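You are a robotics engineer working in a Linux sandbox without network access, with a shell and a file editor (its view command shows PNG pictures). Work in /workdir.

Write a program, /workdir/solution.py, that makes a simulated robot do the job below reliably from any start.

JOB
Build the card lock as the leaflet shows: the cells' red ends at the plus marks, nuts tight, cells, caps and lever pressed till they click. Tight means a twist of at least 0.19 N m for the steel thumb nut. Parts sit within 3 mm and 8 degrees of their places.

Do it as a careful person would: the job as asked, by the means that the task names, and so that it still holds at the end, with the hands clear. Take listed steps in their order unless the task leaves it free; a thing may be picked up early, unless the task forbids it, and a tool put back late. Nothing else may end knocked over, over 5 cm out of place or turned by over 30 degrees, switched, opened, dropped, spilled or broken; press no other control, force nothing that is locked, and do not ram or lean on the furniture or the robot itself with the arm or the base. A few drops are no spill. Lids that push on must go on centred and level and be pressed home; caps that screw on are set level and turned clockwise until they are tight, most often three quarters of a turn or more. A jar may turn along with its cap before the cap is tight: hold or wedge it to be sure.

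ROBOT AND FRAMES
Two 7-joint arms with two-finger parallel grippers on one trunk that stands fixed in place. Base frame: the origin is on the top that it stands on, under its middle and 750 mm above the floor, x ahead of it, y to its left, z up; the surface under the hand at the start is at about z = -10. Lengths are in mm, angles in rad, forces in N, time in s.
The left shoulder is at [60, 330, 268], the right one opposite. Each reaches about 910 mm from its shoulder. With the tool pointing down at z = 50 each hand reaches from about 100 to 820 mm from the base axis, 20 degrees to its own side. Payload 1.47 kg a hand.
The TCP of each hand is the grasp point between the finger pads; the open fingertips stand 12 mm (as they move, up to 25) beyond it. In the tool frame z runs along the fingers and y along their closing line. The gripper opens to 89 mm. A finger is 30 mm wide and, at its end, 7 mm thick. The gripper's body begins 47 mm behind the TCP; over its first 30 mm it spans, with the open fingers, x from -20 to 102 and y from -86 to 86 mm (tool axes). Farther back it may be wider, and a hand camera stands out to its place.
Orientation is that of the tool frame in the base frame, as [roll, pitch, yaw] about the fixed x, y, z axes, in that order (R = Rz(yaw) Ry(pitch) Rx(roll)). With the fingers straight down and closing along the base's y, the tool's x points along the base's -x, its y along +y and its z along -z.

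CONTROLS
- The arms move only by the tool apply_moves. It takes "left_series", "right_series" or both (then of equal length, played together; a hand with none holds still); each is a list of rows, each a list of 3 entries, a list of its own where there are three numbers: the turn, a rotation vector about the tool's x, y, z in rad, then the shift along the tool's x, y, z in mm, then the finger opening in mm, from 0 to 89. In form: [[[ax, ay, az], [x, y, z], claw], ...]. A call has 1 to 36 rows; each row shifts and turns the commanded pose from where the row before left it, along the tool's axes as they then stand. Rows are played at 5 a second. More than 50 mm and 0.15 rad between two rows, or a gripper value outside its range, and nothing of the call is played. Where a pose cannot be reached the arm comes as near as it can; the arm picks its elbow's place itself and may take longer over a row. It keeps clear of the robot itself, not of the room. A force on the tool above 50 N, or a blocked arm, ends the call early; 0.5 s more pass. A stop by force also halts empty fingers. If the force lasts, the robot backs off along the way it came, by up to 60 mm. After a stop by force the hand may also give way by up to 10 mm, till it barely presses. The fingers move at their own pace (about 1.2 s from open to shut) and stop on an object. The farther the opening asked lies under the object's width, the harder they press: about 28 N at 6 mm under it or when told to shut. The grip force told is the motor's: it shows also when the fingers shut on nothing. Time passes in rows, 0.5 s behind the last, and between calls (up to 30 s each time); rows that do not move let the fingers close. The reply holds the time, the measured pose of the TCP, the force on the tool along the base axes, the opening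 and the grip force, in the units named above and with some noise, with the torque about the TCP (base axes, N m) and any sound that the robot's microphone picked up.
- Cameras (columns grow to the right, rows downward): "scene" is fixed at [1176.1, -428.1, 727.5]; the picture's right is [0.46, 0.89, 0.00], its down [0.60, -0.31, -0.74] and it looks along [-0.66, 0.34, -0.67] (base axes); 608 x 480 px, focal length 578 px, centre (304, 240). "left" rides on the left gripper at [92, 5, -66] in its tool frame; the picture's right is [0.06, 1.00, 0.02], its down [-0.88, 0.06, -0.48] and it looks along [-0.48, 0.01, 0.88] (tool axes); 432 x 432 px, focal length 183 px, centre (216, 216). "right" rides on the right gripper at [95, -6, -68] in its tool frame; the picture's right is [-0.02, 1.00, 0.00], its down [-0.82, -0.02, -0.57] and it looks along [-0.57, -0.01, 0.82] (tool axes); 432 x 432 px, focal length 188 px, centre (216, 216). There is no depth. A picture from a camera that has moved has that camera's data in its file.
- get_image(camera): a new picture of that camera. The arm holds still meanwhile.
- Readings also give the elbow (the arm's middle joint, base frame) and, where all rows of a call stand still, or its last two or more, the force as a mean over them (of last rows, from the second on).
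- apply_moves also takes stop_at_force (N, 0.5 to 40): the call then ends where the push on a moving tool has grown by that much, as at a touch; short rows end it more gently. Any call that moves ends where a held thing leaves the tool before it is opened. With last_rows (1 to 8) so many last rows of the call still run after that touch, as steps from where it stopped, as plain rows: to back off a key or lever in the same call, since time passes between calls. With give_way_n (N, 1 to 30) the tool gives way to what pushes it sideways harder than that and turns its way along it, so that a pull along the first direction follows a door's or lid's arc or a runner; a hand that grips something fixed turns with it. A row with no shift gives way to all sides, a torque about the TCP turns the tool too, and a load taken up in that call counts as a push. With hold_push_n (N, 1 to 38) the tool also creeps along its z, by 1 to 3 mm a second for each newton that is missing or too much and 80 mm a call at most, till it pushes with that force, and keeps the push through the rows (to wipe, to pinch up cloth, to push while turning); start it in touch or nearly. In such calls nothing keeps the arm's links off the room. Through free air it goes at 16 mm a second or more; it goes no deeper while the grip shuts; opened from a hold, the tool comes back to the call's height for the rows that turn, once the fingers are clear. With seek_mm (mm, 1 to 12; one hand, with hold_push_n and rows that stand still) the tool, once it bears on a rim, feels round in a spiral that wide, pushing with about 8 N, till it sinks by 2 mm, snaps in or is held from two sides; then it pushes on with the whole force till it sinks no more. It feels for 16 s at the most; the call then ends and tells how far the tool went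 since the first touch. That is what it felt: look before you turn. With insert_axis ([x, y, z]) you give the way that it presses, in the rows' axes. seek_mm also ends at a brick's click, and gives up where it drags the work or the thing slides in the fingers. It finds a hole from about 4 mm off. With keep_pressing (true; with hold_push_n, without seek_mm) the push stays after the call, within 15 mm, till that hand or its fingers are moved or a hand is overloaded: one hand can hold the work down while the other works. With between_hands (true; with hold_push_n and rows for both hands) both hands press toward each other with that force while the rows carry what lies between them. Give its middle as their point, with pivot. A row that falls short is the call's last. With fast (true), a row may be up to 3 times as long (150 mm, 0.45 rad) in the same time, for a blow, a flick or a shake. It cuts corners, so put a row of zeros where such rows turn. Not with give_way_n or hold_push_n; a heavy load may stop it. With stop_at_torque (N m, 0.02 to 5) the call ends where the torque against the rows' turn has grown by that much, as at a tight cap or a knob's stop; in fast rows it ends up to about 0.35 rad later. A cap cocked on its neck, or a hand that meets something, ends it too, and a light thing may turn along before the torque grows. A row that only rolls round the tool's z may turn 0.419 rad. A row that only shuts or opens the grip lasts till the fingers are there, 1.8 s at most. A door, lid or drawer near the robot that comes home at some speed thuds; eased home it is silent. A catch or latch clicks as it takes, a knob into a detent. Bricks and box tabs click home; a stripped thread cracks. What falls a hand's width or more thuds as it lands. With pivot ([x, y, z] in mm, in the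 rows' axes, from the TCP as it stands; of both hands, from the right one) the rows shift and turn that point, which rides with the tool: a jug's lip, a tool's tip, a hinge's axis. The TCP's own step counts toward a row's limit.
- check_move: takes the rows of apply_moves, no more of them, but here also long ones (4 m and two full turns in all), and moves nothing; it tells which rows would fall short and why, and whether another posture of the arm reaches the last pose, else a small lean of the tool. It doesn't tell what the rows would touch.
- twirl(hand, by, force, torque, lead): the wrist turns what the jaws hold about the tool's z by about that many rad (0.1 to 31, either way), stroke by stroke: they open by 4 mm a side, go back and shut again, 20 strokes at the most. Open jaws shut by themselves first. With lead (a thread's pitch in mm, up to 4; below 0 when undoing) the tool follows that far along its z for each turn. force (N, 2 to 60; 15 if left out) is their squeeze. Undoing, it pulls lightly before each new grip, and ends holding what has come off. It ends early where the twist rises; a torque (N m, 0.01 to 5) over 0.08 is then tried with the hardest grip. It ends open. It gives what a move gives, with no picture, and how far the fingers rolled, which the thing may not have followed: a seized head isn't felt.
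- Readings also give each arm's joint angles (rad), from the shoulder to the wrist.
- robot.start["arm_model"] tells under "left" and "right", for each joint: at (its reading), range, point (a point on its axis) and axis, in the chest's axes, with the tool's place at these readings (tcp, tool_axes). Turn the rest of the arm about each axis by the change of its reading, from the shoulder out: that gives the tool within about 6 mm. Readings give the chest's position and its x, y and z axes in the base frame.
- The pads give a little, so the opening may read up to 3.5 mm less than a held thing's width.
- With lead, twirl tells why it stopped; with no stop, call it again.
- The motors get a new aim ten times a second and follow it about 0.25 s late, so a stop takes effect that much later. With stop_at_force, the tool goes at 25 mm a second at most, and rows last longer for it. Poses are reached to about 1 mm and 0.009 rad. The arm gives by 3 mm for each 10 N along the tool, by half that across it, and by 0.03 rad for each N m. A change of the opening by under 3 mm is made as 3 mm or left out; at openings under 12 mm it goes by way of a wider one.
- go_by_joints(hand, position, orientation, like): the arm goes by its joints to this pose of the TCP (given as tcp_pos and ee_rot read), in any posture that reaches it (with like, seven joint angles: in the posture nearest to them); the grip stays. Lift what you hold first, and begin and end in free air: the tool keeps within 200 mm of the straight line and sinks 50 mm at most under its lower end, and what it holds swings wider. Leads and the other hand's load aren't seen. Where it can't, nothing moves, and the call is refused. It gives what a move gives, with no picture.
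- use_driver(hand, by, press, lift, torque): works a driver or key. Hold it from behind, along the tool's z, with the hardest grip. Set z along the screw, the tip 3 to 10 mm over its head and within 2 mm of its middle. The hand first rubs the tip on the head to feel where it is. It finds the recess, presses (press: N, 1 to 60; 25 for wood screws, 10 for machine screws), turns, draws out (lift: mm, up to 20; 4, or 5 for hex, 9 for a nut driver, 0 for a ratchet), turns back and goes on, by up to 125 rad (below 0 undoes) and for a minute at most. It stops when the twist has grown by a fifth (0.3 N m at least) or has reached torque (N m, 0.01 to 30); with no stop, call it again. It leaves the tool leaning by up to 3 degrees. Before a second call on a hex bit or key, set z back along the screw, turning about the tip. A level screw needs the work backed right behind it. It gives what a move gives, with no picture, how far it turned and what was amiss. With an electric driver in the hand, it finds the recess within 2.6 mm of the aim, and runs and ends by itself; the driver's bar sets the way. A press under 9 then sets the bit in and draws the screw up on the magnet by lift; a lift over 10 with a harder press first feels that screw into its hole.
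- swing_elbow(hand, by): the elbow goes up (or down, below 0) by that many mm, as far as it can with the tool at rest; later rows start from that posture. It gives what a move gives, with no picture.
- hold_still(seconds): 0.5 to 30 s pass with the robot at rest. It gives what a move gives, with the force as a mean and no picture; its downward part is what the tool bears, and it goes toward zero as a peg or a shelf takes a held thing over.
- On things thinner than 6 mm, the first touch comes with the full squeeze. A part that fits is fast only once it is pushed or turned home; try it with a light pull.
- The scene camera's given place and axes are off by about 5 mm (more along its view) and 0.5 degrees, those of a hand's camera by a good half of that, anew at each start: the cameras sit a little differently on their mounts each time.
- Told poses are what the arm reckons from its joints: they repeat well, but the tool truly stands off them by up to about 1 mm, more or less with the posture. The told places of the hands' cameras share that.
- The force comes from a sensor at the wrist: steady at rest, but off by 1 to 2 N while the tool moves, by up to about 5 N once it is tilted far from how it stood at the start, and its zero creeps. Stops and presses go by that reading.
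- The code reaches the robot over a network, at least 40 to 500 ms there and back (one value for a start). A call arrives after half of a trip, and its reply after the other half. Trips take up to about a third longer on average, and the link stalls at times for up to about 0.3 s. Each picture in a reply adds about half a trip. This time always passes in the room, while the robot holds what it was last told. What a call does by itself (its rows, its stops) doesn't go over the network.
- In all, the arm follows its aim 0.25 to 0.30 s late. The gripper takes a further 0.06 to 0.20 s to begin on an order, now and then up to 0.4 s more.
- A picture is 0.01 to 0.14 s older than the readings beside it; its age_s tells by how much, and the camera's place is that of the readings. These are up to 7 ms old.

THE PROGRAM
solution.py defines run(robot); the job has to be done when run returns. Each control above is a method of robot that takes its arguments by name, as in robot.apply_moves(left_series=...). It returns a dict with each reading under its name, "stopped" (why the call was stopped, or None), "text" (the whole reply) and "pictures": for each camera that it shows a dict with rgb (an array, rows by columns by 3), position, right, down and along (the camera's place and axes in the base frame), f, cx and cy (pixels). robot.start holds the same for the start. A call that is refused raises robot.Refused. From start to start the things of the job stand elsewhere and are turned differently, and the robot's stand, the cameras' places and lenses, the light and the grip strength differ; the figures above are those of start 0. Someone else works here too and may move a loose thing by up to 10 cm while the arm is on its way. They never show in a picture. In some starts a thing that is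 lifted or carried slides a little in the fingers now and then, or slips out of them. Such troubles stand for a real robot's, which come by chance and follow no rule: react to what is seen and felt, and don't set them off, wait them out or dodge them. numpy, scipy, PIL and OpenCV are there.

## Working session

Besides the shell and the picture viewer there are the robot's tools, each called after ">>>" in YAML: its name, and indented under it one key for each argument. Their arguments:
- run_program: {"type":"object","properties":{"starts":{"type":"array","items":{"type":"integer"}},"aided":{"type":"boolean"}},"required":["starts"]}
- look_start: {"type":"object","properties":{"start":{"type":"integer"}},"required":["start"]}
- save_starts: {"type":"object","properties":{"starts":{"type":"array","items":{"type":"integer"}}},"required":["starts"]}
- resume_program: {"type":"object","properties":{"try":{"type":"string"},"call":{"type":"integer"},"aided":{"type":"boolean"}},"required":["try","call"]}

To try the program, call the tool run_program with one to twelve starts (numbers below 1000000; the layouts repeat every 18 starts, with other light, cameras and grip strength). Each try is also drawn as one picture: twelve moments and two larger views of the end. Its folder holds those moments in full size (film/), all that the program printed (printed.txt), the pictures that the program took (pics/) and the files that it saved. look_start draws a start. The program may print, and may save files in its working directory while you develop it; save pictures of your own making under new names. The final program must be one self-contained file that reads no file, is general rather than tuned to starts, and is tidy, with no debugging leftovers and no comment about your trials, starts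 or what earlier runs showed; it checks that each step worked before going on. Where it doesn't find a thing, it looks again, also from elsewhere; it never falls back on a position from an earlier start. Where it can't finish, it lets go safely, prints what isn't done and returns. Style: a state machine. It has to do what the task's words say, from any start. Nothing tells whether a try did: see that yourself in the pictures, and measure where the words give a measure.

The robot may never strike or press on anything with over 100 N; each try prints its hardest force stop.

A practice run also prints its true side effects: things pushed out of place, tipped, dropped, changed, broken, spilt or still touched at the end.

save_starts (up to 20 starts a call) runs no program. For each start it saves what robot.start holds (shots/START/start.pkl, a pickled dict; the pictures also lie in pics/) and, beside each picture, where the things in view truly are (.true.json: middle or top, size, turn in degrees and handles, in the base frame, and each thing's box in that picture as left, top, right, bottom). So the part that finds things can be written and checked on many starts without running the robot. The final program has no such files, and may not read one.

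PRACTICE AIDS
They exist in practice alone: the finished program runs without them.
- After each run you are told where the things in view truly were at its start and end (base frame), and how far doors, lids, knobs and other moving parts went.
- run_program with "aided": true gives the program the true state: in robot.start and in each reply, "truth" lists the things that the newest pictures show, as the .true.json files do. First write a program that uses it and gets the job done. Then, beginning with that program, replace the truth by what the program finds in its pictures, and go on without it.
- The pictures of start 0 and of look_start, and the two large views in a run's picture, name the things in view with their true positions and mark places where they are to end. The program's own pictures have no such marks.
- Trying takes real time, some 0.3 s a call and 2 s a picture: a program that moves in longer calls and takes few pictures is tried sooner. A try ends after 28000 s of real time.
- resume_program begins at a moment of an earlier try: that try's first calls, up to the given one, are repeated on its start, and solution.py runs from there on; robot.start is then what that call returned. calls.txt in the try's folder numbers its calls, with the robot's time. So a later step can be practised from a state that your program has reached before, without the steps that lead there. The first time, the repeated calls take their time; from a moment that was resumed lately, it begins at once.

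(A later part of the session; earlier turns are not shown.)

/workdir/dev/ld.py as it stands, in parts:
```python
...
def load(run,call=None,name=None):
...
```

```bash
cd /workdir && cat src/h_job.py; cat dev/tail.py dev/ld.py show.sh mont.py
```

```text
# ---------------------------------------------------------------------------
# The job
# ---------------------------------------------------------------------------

USUAL_SCALE = 0.96
LIKELY, CERTAIN = 0.22, 0.36
SEARCH_ORDER = (("cover", "circuit", "cassette", "cap", "cell", "motor", "lens"), ("lever", "nut", "spindle"))
MOST_SETBACKS = 2
MOST_TURNS = 25


def settled(part):
    """The part's pose; a cell's is rolled so that its z points up."""
    if part.kind != "cell":
        return part.pose
    axis = part.pose[:3, 0]
    side = unit(np.cross(Z, axis))
    return frame(axis, side, np.cross(axis, side), part.pose[:3, 3])


class Job:
    """A state machine: each state is a method that returns the next one."""

    def __init__(self, robot):
        self.rig = Rig(robot)
        self.steps = list(LEAFLET)
        self.views = [View(robot.start["pictures"][arm.side], arm.camera, arm.width) for arm in self.rig.arms]
        self.bench = self.pilot = self.part = self.grasp = None
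        self.direct = False
        self.setbacks = self.turns = 0

    def run(self, state=None):
        state = state or self.find_chassis
        while state and self.turns < MOST_TURNS:
            self.turns += 1
            enter(self, state)
            try:
                state = state()
            except (Setback, self.rig.robot.Refused) as setback:
                print("Setback:", setback)
                self.setbacks += 1
                state = self.recover if self.setbacks <= MOST_SETBACKS else None

    @property
    def step(self):
        return self.steps[0]

    @property
    def arm(self):
        return self.grasp.arm

    def set_up(self, pose, scale):
        columns = [arm.chain.shoulder[:2] for arm in self.rig.arms] + [(0, 0)]
        self.bench = Bench(pose, scale, columns)
        self.pilot = Pilot(self.rig, self.bench)

    def overview(self, height):
        """Views of the whole board and the table about it."""
        stations = place(self.bench.pose, [(x, y, 0) for n, x in enumerate((-270, -90, 90, 270))
                                           for y in (-230, -90, 50)[::SIGNS[n % 2]]])
        views = []
        for arm in sorted(self.rig.arms, key=lambda arm: arm.parked):
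            for station in stations:
                if length(station - arm.chain.shoulder) <= length(station - self.rig.other(arm).chain.shoulder):
                    for slant in (0, 0.3, 0.6):
                        view = self.pilot.watch([arm], station, unit(Z + slant * unit(self.bench.pose[:3, 3] - station)), height)
                        if view:
                            views.append(view)
                            break
        return views

    def find_chassis(self):
        shape = Shape(SOLIDS["chassis"], USUAL_SCALE)
        pose = next(Plan(self.views, (450, 0), 450, Relief(2.0), []).sightings(shape, RESTS["chassis"][0]))
        self.set_up(pose, USUAL_SCALE)
        self.pilot.park(self.rig.arms[1])
        middle = place(pose, PLATE_TOP * Z)
        for arm in self.rig.arms:
            heading = np.arctan2(*(middle - arm.chain.shoulder)[1::-1])
            for yaw, slant, lean in ((-0.5, 0.35, 0), (-1.8, 0, 0.4), (-3.1, 0.6, -0.3), (-4.5, 0.3, 0), (-5.7, 0, 0.4)):
                eye = middle + 200 * bearing(heading + yaw + np.pi, slant)
                tool = shift(eye) @ turn((heading + yaw) * Z) @ DOWNWARD @ turn(lean * Y) @ shift(-arm.camera.mount[:3, 3])
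                if self.pilot.travel(arm, tool):
                    self.views.append(arm.look())
        for doubt in (slack((5, 5, 6), (1e-4, 1e-4, 0.03)), slack(2, (1e-4, 1e-4, 0.01))):
            pose = anneal(shape, pose, self.views[::2], doubt)
        self.views += self.overview(210)
        self.set_up(*calibrate(pose, USUAL_SCALE, self.views))
        log("chassis", self.bench.pose[:3, 3], self.bench.scale, rate(self.bench.shapes["chassis"], self.bench.pose, self.views[2:8]))
        return self.take_stock

    def survey(self):
        self.views = self.overview(170)
        self.bench.parts.clear()
        return self.take_stock

    def take_stock(self):
        for kinds in SEARCH_ORDER:
            plan = self.bench.plan(self.views)
            for kind in kinds:
                wanted = sum(step.kind == kind for step in self.steps)
                for part in self.bench.search(kind, plan) if wanted else ():
                    if wanted and part.rating.merit > LIKELY and self.bench.vacant(part.shape, part.pose):
                        self.bench.parts.append(part)
                        note(self, "found", part)
                        wanted -= 1
        return self.locate

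    def locate(self):
        bench, kind = self.bench, self.step.kind
        loose = [part for part in bench.parts if part.kind == kind]
        if not loose:
            raise Setback(f"no {kind} is seen")
        guess = max(loose, key=lambda part: (part is self.part, part.rating.merit))
        views = self.pilot.circle(self.pilot.nearest_arms(guess.middle), guess.middle, 120 + 0.7 * guess.shape.radius,
                                  bench.screens(but=guess))
        bench.parts.remove(guess)
        for reach in (20, 130):
            found = bench.search(kind, bench.plan(views, guess.middle, guess.shape.radius + reach), 4)
            for part in found[:3]:
                note(self, f"close {reach}", part)
            if found and found[0].rating.merit > CERTAIN:
                self.part = found[0]
                bench.parts.append(self.part)
                self.views = views
                return self.choose_grasp if length(self.part.middle - guess.middle) < 30 else self.locate
        raise Setback(f"the {kind} is not where it was seen")

    def interim_poses(self, planner):
        """Poses on a free spot of the board from which the part can be taken to its seat."""
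        part = self.part
        spots, room = self.bench.free_spots(part)
        reach = np.min([np.abs(length((spots - arm.chain.shoulder)[:, :2]) - 400) for arm in self.rig.arms], axis=0)
        near = np.min([length((spots - arm.chain.shoulder)[:, :2]) for arm in self.rig.arms], axis=0)
        spot = spots[np.argmax(np.minimum(room, part.shape.radius + 45) - 0.05 * reach + 0.3 * np.minimum(near, 300)
                               - 0.02 * length(spots - part.middle))]
        poses = []
        for tip, _ in RESTS[part.kind][:2 if part.kind == "lever" else 1]:
            for yaw in fan(12):
                pose = shift(spot) @ turn(yaw * Z) @ turn(tip) @ shift(-part.shape.middle)
                pose = shift((spot[2] - place(pose, part.shape.hull)[:, 2].min()) * Z) @ pose
                if planner.relief.headroom(place(pose, part.shape.hull), 3) > -1:
                    poses.append(pose)
        if part.kind == "lever":
            costs = [min((grasp.cost for grasp in planner.grasps(pose, self.seats(), self.step.short)), default=np.inf)
                     for pose in poses]
            log(spot, np.array(costs))
            poses = [pose for pose, cost in zip(poses, costs) if cost < min(costs) + 0.5]
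        return poses

    def seats(self):
        return [self.bench.seat(self.step) @ twin for twin in twins(self.step.kind)]

    def choose_grasp(self):
        part = self.part
        part.pose = settled(part)
        planner = GraspPlanner(self.pilot, part)
        for self.direct in (True, False):
            goals, short = (self.seats(), self.step.short) if self.direct else (self.interim_poses(planner), 2)
            for self.grasp in planner.grasps(part.pose, goals, short)[:6]:
                tool = part.pose @ self.grasp.twin @ self.grasp.tool
                log("grasp", self.direct, self.arm.side, f"{self.grasp.cost:.2f} tilt {tilt(tool):.2f}", place(self.grasp.tool, fingertip(self.grasp.width) * Z), self.grasp.opening, self.grasp.release)
                if self.pilot.travel(self.arm, tool @ shift(-40 * Z)) and self.arm.reaches(tool):
                    part.pose = part.pose @ self.grasp.twin
                    return self.pick
        raise Setback(f"no grasp on the {part.kind}")

    def pick(self):
        arm, part, grasp = self.arm, self.part, self.grasp
        screens = self.bench.screens(but=part)
        view = arm.look()
        rating = rate(part.shape, part.pose, [view], screens)
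        pose = fit(part.shape, part.pose, [view], slack((0.5, 0.5, 0.2), 0.003), screens=screens)
        log("pregrasp", pose[:3, 3] - part.pose[:3, 3], rating, rate(part.shape, pose, [view], screens))
        part.pose = pose
        if rate(part.shape, pose, [view], screens).edges < LIKELY:
            return self.locate
        arm.grip(grasp.opening)
        if not arm.glide(part.pose @ grasp.tool, 4, stop_at_force=5):
            log("touch at", (inverse(part.pose @ grasp.tool) @ arm.pose)[:3, 3])
            if length(arm.pose[:3, 3] - (part.pose @ grasp.tool)[:3, 3]) > 3:
                raise Setback(f"the fingers met something on their way to the {part.kind}")
        arm.grip(0)
        log("width", arm.width, grasp.width, arm.reading("grip_force"), arm.reading("ft_force"))
        if not -4.5 < arm.width - grasp.width < 3:
            raise Setback(f"the fingers missed the {part.kind}")
        arm.load, arm.hold = part, inverse(arm.pose) @ part.pose
        arm.shift_to(shift(20 * Z) @ arm.aim, 10)
        self.check_hold()
        return self.insert if self.direct else self.set_down

    def check_hold(self):
        """Looks how the part sits in the hand, and gives the view."""
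        arm, part = self.arm, self.part
        if arm.width < self.grasp.width - 5:
            raise Setback(f"the {part.kind} has left the hand")
        view = arm.look()
        doubt = slack((0.5, 0.5, 0.5), 0.03, view.tool)
        part.pose = fit(part.shape, view.tool @ arm.hold, [view], doubt)
        hold = inverse(view.tool) @ part.pose
        log("hold", place(hold, part.shape.middle) - place(arm.hold, part.shape.middle), rotvec(hold @ inverse(arm.hold)) * 57.3, rate(part.shape, part.pose, [view]))
        arm.hold = hold
        return view

    def hover(self, goal):
        arm, part = self.arm, self.part
        relief = self.bench.relief(but=part)
        body = np.vstack([part.shape.hull, place(inverse(arm.hold), hand_points(round(arm.width))[0])])
        height = 6 - relief.headroom(place(goal, body), 3)
        if not self.pilot.travel(arm, shift(height * Z) @ goal @ inverse(arm.hold)):
            raise Setback(f"no way for the {part.kind}")
        return height

    def let_go(self):
        arm = self.arm
        self.part.pose = arm.pose @ arm.hold
        arm.grip(self.grasp.release)
        arm.load = None
        arm.shift_to(arm.aim @ shift(-35 * Z), 12)

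    def set_down(self):
        self.hover(self.grasp.goal)
        self.check_hold()
        self.arm.glide(self.grasp.goal @ inverse(self.arm.hold), 2, stop_at_force=3)
        self.let_go()
        return self.locate

    def insert(self):
        arm, step, goal = self.arm, self.step, self.grasp.goal
        height = self.hover(goal)
        view = self.check_hold()
        told = view.tool
        self.bench.anchor(view)
        error = told @ inverse(view.tool)
        log("anchor", place(error, goal[:3, 3]) - goal[:3, 3], rotvec(error) * 57.3, "aim err", told[:3, 3] - arm.aim[:3, 3])
        home = error @ goal @ inverse(arm.hold)
        arm.shift_to(shift((height - 3) * Z) @ home)
        lowest = max(-1.0, 0.5 - clearance(self.bench.relief(but=self.part), home, arm.width))
        arm.glide(shift(lowest * Z) @ home, 1.5, stop_at_force=4)
        log("lowered", lowest, place(inverse(goal), arm.pose[:3, 3]) - place(inverse(goal), home[:3, 3]), arm.reading("ft_force"), heard(self))
        if step.fastening == "thread":
            return self.tighten
        if arm.pose[2, 3] - home[2, 3] > max(lowest, step.short) + 2.6:
            arm.play(arm.still(10), hold_push_n=12, seek_mm=3, insert_axis=(-arm.aim[2, :3]).tolist())
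            arm.aim = arm.pose
            log("sought", place(inverse(goal), arm.pose[:3, 3]) - place(inverse(goal), home[:3, 3]), heard(self))
        self.let_go()
        return self.press if step.fastening else self.inspect

    def press(self):
        arm, part = self.arm, self.part
        self.look_over()
        arm.grip(0)
        top = place(self.bench.seat(self.step), part.shape.high[2] * Z)
        level = swing(arm.aim, arc(arm.aim[:3, 2], -Z))
        for yaw in (0, 1.5, -1.5, 3):
            home = swing(shift(top + fingertip(0) * Z - level[:3, 3]) @ level, yaw * Z)
            if self.pilot.travel(arm, shift((self.step.short + 12) * Z) @ home):
                break
        arm.glide(shift(-3 * Z) @ home, 2, stop_at_force=3)
        log("touch", arm.pose[:3, 3] - home[:3, 3], arm.reading("ft_force"), heard(self))
        for force in (15, 26, 38):
            arm.play(arm.still(10), hold_push_n=force)
            log("push", arm.pose[:3, 3] - home[:3, 3], arm.reading("ft_force"), heard(self))
            if "snap" in self.rig.reply["text"]:
                break
        arm.play([[[0, 0, 0], [0, 0, -15], 0]] * 2)
        arm.aim = arm.pose
        return self.inspect

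    def tighten(self):
        arm = self.arm
        for _ in range(6):
            reply = self.rig.call("twirl", hand=arm.side, by=12.6, force=15, torque=0.3, lead=1.0)
            log("twirl", (arm.pose @ arm.hold)[:3, 3] - self.grasp.goal[:3, 3], heard(self))
            arm.look()
            note(self, "nut", self.part)
            if reply["stopped"]:
                break
        arm.aim, arm.opening = arm.pose, arm.width
        self.let_go()
        return self.inspect

    def look_over(self):
        bench, part = self.bench, self.part
        views = self.pilot.circle([self.arm], part.middle, 120 + 0.7 * part.shape.radius, count=2)
        bench.track(views)
        for view in views:
            bench.anchor(view)
        screens, seat = bench.screens(but=part), bench.seat(self.step)
        doubt = slack(1.5, 1.5 / part.shape.radius)
        part.pose = fit(part.shape, anneal(part.shape, part.pose, views, doubt, screens), views, doubt, screens=screens)
        part.rating = rate(part.shape, part.pose, views, screens)
        offset = inverse(seat) @ part.pose
        log("SEAT", part.kind, offset[:3, 3], arc(Z, offset[:3, 2]) * 57.3, (np.arctan2(offset[1, 0], offset[0, 0]) * 57.3 + 45) % 90 - 45, part.rating)
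        note(self, "seat", part)

    def inspect(self):
        self.look_over()
        self.bench.build_in(self.part, self.step)
        self.steps.pop(0)
        self.setbacks = self.turns = 0
        return self.locate if self.steps else self.finish

    def recover(self):
        for arm in self.rig.arms:
            if not arm.parked:
                arm.grip(arm.width + 10)
                arm.load = None
                arm.play([[[0, 0, 0], [0, 0, -15], arm.opening]] * 2)
                arm.aim = arm.pose
        return self.survey

    def finish(self):
        for arm in self.rig.arms:
            self.pilot.park(arm)
        return None


def run(robot):
    Job(robot).run()


# ---- dev tail
import pickle,time,traceback,base64,zlib
np.set_printoptions(precision=2,suppress=True,linewidth=200)
NAMES={'lock cell':'cell','reader circuit':'circuit','clutch motor':'motor','spring cassette':'cassette','square spindle':'spindle','bronze lock cover':'cover','steel thumb nut':'nut','round reader cap':'cap','green signal lens':'lens','door lever':'lever','lock chassis':'chassis'}
G=dict(built=[],calls=0,truth=[],views=[],states=[],t0=time.process_time(),pic=0,w0=time.time())
Rating.__repr__=lambda r:f'<m{r.merit:.2f} e{r.edges:.2f} p{r.paints:.2f} s{r.share:.2f}>'
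def log(*a): print('   ',*[f'{x:.2f}' if isinstance(x,(float,np.floating)) else x for x in a],flush=True)
def heard(job):
    return ' ; '.join(l for l in job.rig.reply['text'].split('\n') if l and not l.startswith(('left_','right_','chest','time_s','left joints','right joints','truth'))).replace(': the force on the tool changed by as much as was asked; the commanded pose now lies on the row\'s line, as far along as the tool got','')[:400]
def note(job,tag,p):
    T=[t for t in G['truth'] if NAMES.get(t['name'])==p.kind]; o=''
    if T:
        t=min(T,key=lambda t:length(t['centre']-p.middle)); o=f"err {(p.middle-t['centre']).round(1)} tilt {t['tilt']} yaw {t['yaw']}"
    log(tag,p.kind,p.middle.round(1),'z',p.pose[:3,2],p.rating,o)
def freeze(job,name):
    b=job.bench; g=job.grasp
    return dict(name=name,call=G['calls'],nview=len(G['views']),left=len(job.steps),pose=b.pose,scale=b.scale,lock=b.lock.pose,built=list(G['built']),
        parts=[(p.kind,p.pose,p.rating and (p.rating.edges,p.rating.paints,p.rating.share),0,p is job.part) for p in b.parts],
        arms=[(a.camera.fix,a.camera.casts[:20],a.parked,a.aim,a.opening) for a in job.rig.arms])
def enter(job,state):
    print(f"[{G['calls']} t{job.rig.reply['time_s']:.0f} cpu{time.process_time()-G['t0']:.0f} v{len(G['views'])}]",state.__name__,job.steps[0].kind if job.steps else '',flush=True)
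    if job.bench: G['states'].append(freeze(job,state.__name__))
    if STOP and STOP(job,state.__name__): raise KeyboardInterrupt
class Proxy:
    def __init__(s,r): s.r=r; s.start=r.start; s.Refused=r.Refused
    def __getattr__(s,n):
        def f(**k):
            G['calls']+=1
            if time.time()-G['w0']>WALL or G['calls']>2500: print('WATCHDOG'); raise KeyboardInterrupt
            try: r=getattr(s.r,n)(**k)
            except s.Refused as e: log('refused',n,str(e)[:80]); raise
            if r.get('truth'): G['truth']=r['truth']
            if 'heard' in r['text']: log('SOUND',G['calls'],n,r.get('heard'))
            return r
        return f
_init=View.__init__
def _vi(s,picture,camera,opening):
    _init(s,picture,camera,opening); s.n=len(G['views'])
    G['views'].append(dict({k:v for k,v in picture.items() if k!='rgb'},png=cv2.imencode('.png',np.asarray(picture['rgb'],np.uint8))[1],mount=camera.mount,opening=opening,truth=G['truth']))
View.__init__=_vi
WALL=2400; STOP=None
_bi=Bench.build_in
def _b(s,part,step): G['built'].append(inverse(s.lock.pose)@part.pose); _bi(s,part,step)
Bench.build_in=_b
def thaw(b,st):
    b.lock.pose=st['lock']; cur=None
    for step,T in zip(LEAFLET,st['built']): b.parts.append(Part(step.kind,b.shapes[step.kind],st['lock']@T)); b.build_in(b.parts[-1],step)
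    for k,T,r,_,c in st['parts']:
        b.parts.append(Part(k,b.shapes[k],T,r and Rating(*r)))
        if c: cur=b.parts[-1]
    return cur
RESUME=None
def run(robot):
    p=Proxy(robot); state=None
    if RESUME:
        start,st=pickle.loads(zlib.decompress(base64.b64decode(RESUME)))
        for c in start['pictures'].values(): c['rgb']=np.full((432,432,3),128,np.uint8)
        p.start=start; job=Job(p); job.rig.reply=robot.start; job.set_up(st['pose'],st['scale']); job.steps=job.steps[len(job.steps)-st['left']:]; G['calls']=st['call']
        job.part=thaw(job.bench,st)
        for a,x in zip(job.rig.arms,st['arms']): a.camera.fix,a.camera.casts,a.parked,a.aim,a.opening=x
        state=getattr(job,st['name'])
    else: job=Job(p)
    try: job.run(state)
    except KeyboardInterrupt: pass
    except Exception: traceback.print_exc(file=__import__('sys').stdout)
    start={k:v for k,v in p.start.items() if k not in('pictures','text','truth')}
    start['pictures']={c:{k:v for k,v in d.items() if k!='rgb'} for c,d in p.start['pictures'].items()}
    if job.bench: G['states'].append(freeze(job,'end'))
    pickle.dump(dict(start=start,views=G['views'],states=G['states']),open('log.pkl','wb'))
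    print('END left',len(job.steps),'t',job.rig.reply['time_s'])
exec(open('/workdir/solution.py').read())
import sys
class R: pass
def load(run,call=None,name=None):
    d=pickle.load(open(f'/workdir/runs/{run}/log.pkl','rb'))
    st=[s for s in d['states'] if (call is None or s['call']==call) and (name is None or s['name']==name)][-1]
    r=R(); r.start=d['start']
    for c in r.start['pictures'].values(): c['rgb']=np.full((432,432,3),128,np.uint8)
    job=Job(r); job.set_up(st['pose'],st['scale']); job.steps=job.steps[len(job.steps)-st['left']:]; job.part=thaw(job.bench,st)
    for a,x in zip(job.rig.arms,st['arms']): a.camera.fix,a.camera.casts,a.parked,a.aim,a.opening=x
    def view(i):
        p=d['views'][i]; a=min(job.rig.arms,key=lambda a:np.abs(a.camera.mount-p['mount']).sum())
        v=View(dict(p,rgb=cv2.imdecode(p['png'],1)),a.camera,p['opening']); v.truth=p['truth']; v.i=i; return v
    return job,view,st,d
_l=open('/workdir/dev/lib.py').read(); exec(_l[_l.index('def draw'):_l.index('def truths')])
#!/bin/bash
# show.sh RUN FROM_REGEX TO_REGEX [GREP]
f=runs/$1/log.txt; [ -f $f ] || f=runs/$1/printed.txt
awk "/$2/{f=1} /$3/{if(f)exit} f" $f | grep -E "${4:-.}" | sed -E 's/stopped in row [0-9]+ \((left|right) hand\)/stop/; s/the (left|right) tool went since the first touch//; s/; the commanded pose.*//; s/it sank and bears again, or is held from two sides/SANK/' | tr -s ' ' | sed 's/\[ /[/g; s/ \]/]/g' | cut -c1-250
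import sys,cv2,numpy as np,glob,os
# usage: mont.py out cols scale rot files...
out,cols,sc,rot=sys.argv[1],int(sys.argv[2]),float(sys.argv[3]),sys.argv[4]
crop=os.environ.get('CROP')
ims=[]
for f in sys.argv[5:]:
    im=cv2.imread(f)
    if crop:
        a=[int(x) for x in crop.split(',')]; im=im[a[1]:a[3],a[0]:a[2]]
    if 'r' in rot: im=im[::-1,::-1]
    if 'g' in rot: im=(255*(im/255.)**0.6).astype(np.uint8)
    im=cv2.resize(im,None,fx=sc,fy=sc,interpolation=cv2.INTER_CUBIC if sc>1 else cv2.INTER_AREA)
    cv2.putText(im,os.path.basename(f)[:-4],(3,14),0,0.5,(0,255,255),1)
    ims.append(im)
H=max(i.shape[0] for i in ims);W=max(i.shape[1] for i in ims)
ims=[cv2.copyMakeBorder(i,0,H-i.shape[0],0,W-i.shape[1],0) for i in ims]
while len(ims)%cols: ims.append(ims[0]*0)
cv2.imwrite(out,np.vstack([np.hstack(ims[i:i+cols]) for i in range(0,len(ims),cols)]))
```

View /workdir/start0/pics/000_scene.png

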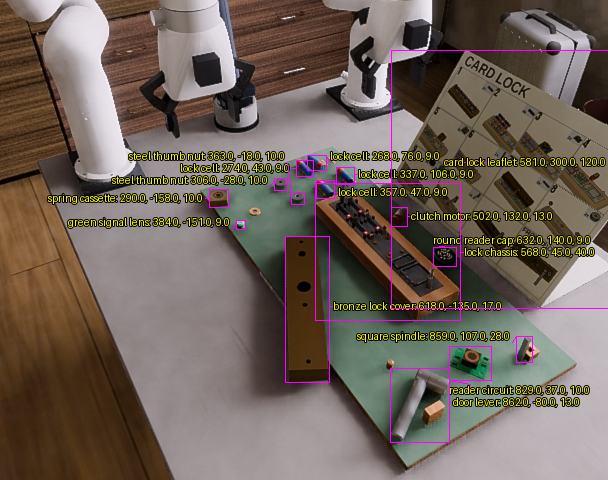

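```bash
cd /workdir && cat dev/lib.py dev/tgrasp.py; ls dev shots | tr '\n' ' '; ls runs; grep -m3 -A0 check_move runs/014_start17/calls.txt | cut -c1-400; grep -m2 twirl runs/014_start17/calls.txt | cut -c1-500
```

```text
import glob,pickle,time,sys
for _f in sorted(glob.glob('/workdir/src/*.py')): exec(compile(open(_f).read(),_f,'exec'))
np.set_printoptions(precision=2,suppress=True,linewidth=200)
NAMES={'lock cell':'cell','reader circuit':'circuit','clutch motor':'motor','spring cassette':'cassette','square spindle':'spindle','bronze lock cover':'cover','steel thumb nut':'nut','round reader cap':'cap','green signal lens':'lens','door lever':'lever','lock chassis':'chassis'}
def mkviews(d):
    st=d['start']; cams={}
    for h in('left','right'):
        T=shift(st[h+'_tcp_pos'])@turn(Rotation.from_euler('xyz',st[h+'_ee_rot']).as_rotvec()); cams[h]=Camera(st['pictures'][h],T)
    out=[]
    for c in [dict(st['pictures'][h],cam=h,tag='start',read=st,truth=st.get('truth')) for h in cams]+d['log']:
        v=View(c,cams[c['cam']],c['read'][c['cam']+'_grip_width']); v.tag=c['tag']; v.truth=c['truth']; v.side=c['cam']; out.append(v)
    return cams,out
def draw(v,items,size=300,pad=6,text='',whole=False,gamma=.7):
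    uvs=[v.outline(s,T)[1] for s,T in items]
    uv=uvs[0] if uvs else []
    if whole or not len(uv): lo=np.zeros(2);hi=lo+432
    else: lo=uv.min(0)-pad;hi=uv.max(0)+pad
    m=(lo+hi)/2; k=size/(hi-lo).max(); lo=m-size/2/k
    im=cv2.warpAffine(v.image[...,::-1],np.array([[k,0,-k*lo[0]],[0,k,-k*lo[1]]]),(size,size),flags=cv2.INTER_CUBIC); im=(255*np.clip(im/255.,0,1)**gamma).astype(np.uint8)
    for n,uv in enumerate(uvs):
        for u in (uv-lo)*k: cv2.circle(im,tuple((u*16).astype(int)),10 if k>2 else 2,[(255,0,255),(0,255,255),(255,255,0)][n%3],-1,cv2.LINE_AA,4)
    cv2.putText(im,text,(2,12),0,.4,(0,0,0),3);cv2.putText(im,text,(2,12),0,.4,(255,255,255),1)
    return im
def sheet(ims,cols,name='/workdir/v/a.png'):
    H=max(i.shape[0] for i in ims);W=max(i.shape[1] for i in ims)
    ims=[cv2.copyMakeBorder(i,0,H-i.shape[0],0,W-i.shape[1],0) for i in ims]
    while len(ims)%cols: ims.append(ims[0]*0)
    cv2.imwrite(name,np.vstack([np.hstack(ims[i:i+cols]) for i in range(0,len(ims),cols)]))
def truths(views):
    d={}
    for v in views:
        for t in v.truth or []: d[(t['name'],tuple(t['centre']))]=t
    return list(d.values())
def load10(n):
    cams,V=mkviews(pickle.load(open(f'/workdir/runs/010_start{n}/log.pkl','rb')))
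    T,s,fx=pickle.load(open('/workdir/dev/cal10.pkl','rb'))[n]
    for h in cams: cams[h].fix=fx[h]
    for v in V: v.align()
    return cams,V,T,s
S10=[0,1,3,4,5,6,7,8,11,13,15,17]
exec(open('/workdir/dev/lib.py').read())
REF=pickle.load(open('dev/ref10.pkl','rb'));CAL=pickle.load(open('/workdir/dev/cal10.pkl','rb'))
class R: pass
for n in map(int,sys.argv[1:]):
    r=R(); r.start=pickle.load(open(f'shots/{n}/start.pkl','rb')); rig=Rig(r)
    C,s,_=CAL[n]; B=Bench(C,s,[(60,330),(60,-330),(0,0)]); B.parts=[Part(k,B.shapes[k],T) for k,T in REF[n]]; P=Pilot(rig,B); out=f'{n}:'
    for st in LEAFLET:
        p=[p for p in B.parts if p.kind==st.kind and not p.built_in][0]; t=time.time()
        if p.kind=='cell': p.pose=swing(p.pose,arc(p.pose[:3,1],unit(np.cross(Z,p.pose[:3,0]))))
        seat=C@shift(np.multiply(st.seat,s))
        G=GraspPlanner(P,p).grasps([seat@t for t in twins(p.kind)],st.short)
        if G:
            g=G[0]
            if g.cost>1.5 or time.time()-t>4: out+=f' |{p.kind} {g.arm.side[0]} c{g.cost:.1f} t{np.degrees(tilt(p.pose@g.twin@g.tool)):.0f}/{np.degrees(tilt(g.goal@g.tool)):.0f} tip{place(g.tool,[0,0,fingertip(g.width)]).round()} o{g.opening-g.width:.0f} {time.time()-t:.0f}s'
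        else: out+=f' |{p.kind} NONE {p.middle.round()} {time.time()-t:.0f}s'
        p.pose=seat; p.built_in=True
    print(out,flush=True)
dev: base0.py cal.pkl cal10.pkl fitch.py fitp.py ld.py lib.py ref10.pkl t1.py t2.py t3.py t4.py tail.py tch.py tfail.py tg2.py tgrasp.py tsearch.py tsm.py tsteel.py vis0.py  shots: 0 1 10 11 12 13 14 15 16 17 18 19 2 20 21 22 23 24 25 26 27 28 29 3 30 31 32 33 34 35 36 4 5 54 6 7 8 9 002_start9
004_start9
005_start9
006_start2
007_start2
008_start13
008_start2
009_start2
010_start0
010_start1
010_start11
010_start13
010_start15
010_start17
010_start3
010_start4
010_start5
010_start6
010_start7
010_start8
011_start7
012_start17
013_start17
014_start17
014_start6
014_start7
014_start8
57 133.4 s check_move
--
105 213.8 s check_move
--
149 277.7 s check_move
396 753.8 s twirl
398 805.5 s twirl
```

```bash
cd /workdir && python -c "
import json,glob
f=glob.glob('shots/6/pics/*scene*.true.json')[0]; d=json.load(open(f)); 
for t in (d if isinstance(d,list) else d['things'])[:40]:
    if t['name'] in ('door lever','lock chassis'): print(t)
import pickle
s=pickle.load(open('shots/6/start.pkl','rb')); print(s['arm_model']['left']['range'])
"; ./show.sh 014_start17 "tighten nut" "locate cap" "twirl|lowered" | head -12
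```

```text
{'name': 'door lever', 'centre': [245.0, -258.0, 13.0], 'size': [23.0, 117.0, 45.0], 'yaw': -33.0, 'tilt': 90, 'foot_top_z': [0.0, 26.0], 'box': [399, 247, 455, 274]}
{'name': 'lock chassis', 'centre': [382.0, -9.0, 40.0], 'size': [313.0, 88.0, 75.0], 'yaw': -96.0, 'tilt': 0, 'foot_top_z': [2.0, 78.0], 'box': [213, 233, 364, 342]}
[[-3.05433, 3.05433], [-2.02458, 2.05949], [-3.05433, 3.05433], [-0.05236, 3.15905], [-3.05433, 3.05433], [-1.65806, 3.10669], [-3.05433, 3.05433]]
 twirl [-0.76 0.97 2.67] fingers rolled: 12.601 ; strokes: 5
 twirl [-0.52 1.19 -0.62] fingers rolled: 12.601 ; strokes: 6
 twirl [-0.18 1.12 -0.92] fingers rolled: 11.118 ; strokes: 6 ; stopped: the twist at the wrist rose to the torque asked for
 lowered -1.00 [-0.06 0.46 5.14] [0.8 -0.9 -2.4] stop
 twirl [-4.89 -0.8 8.41] fingers rolled: 12.392 ; strokes: 5
 twirl [-7.9 0.31 10.51] fingers rolled: 12.566 ; strokes: 5
 twirl [-11.95 -1.72 13.31] fingers rolled: 0.0 ; strokes: 0 ; stopped: the grip shut on nothing
```

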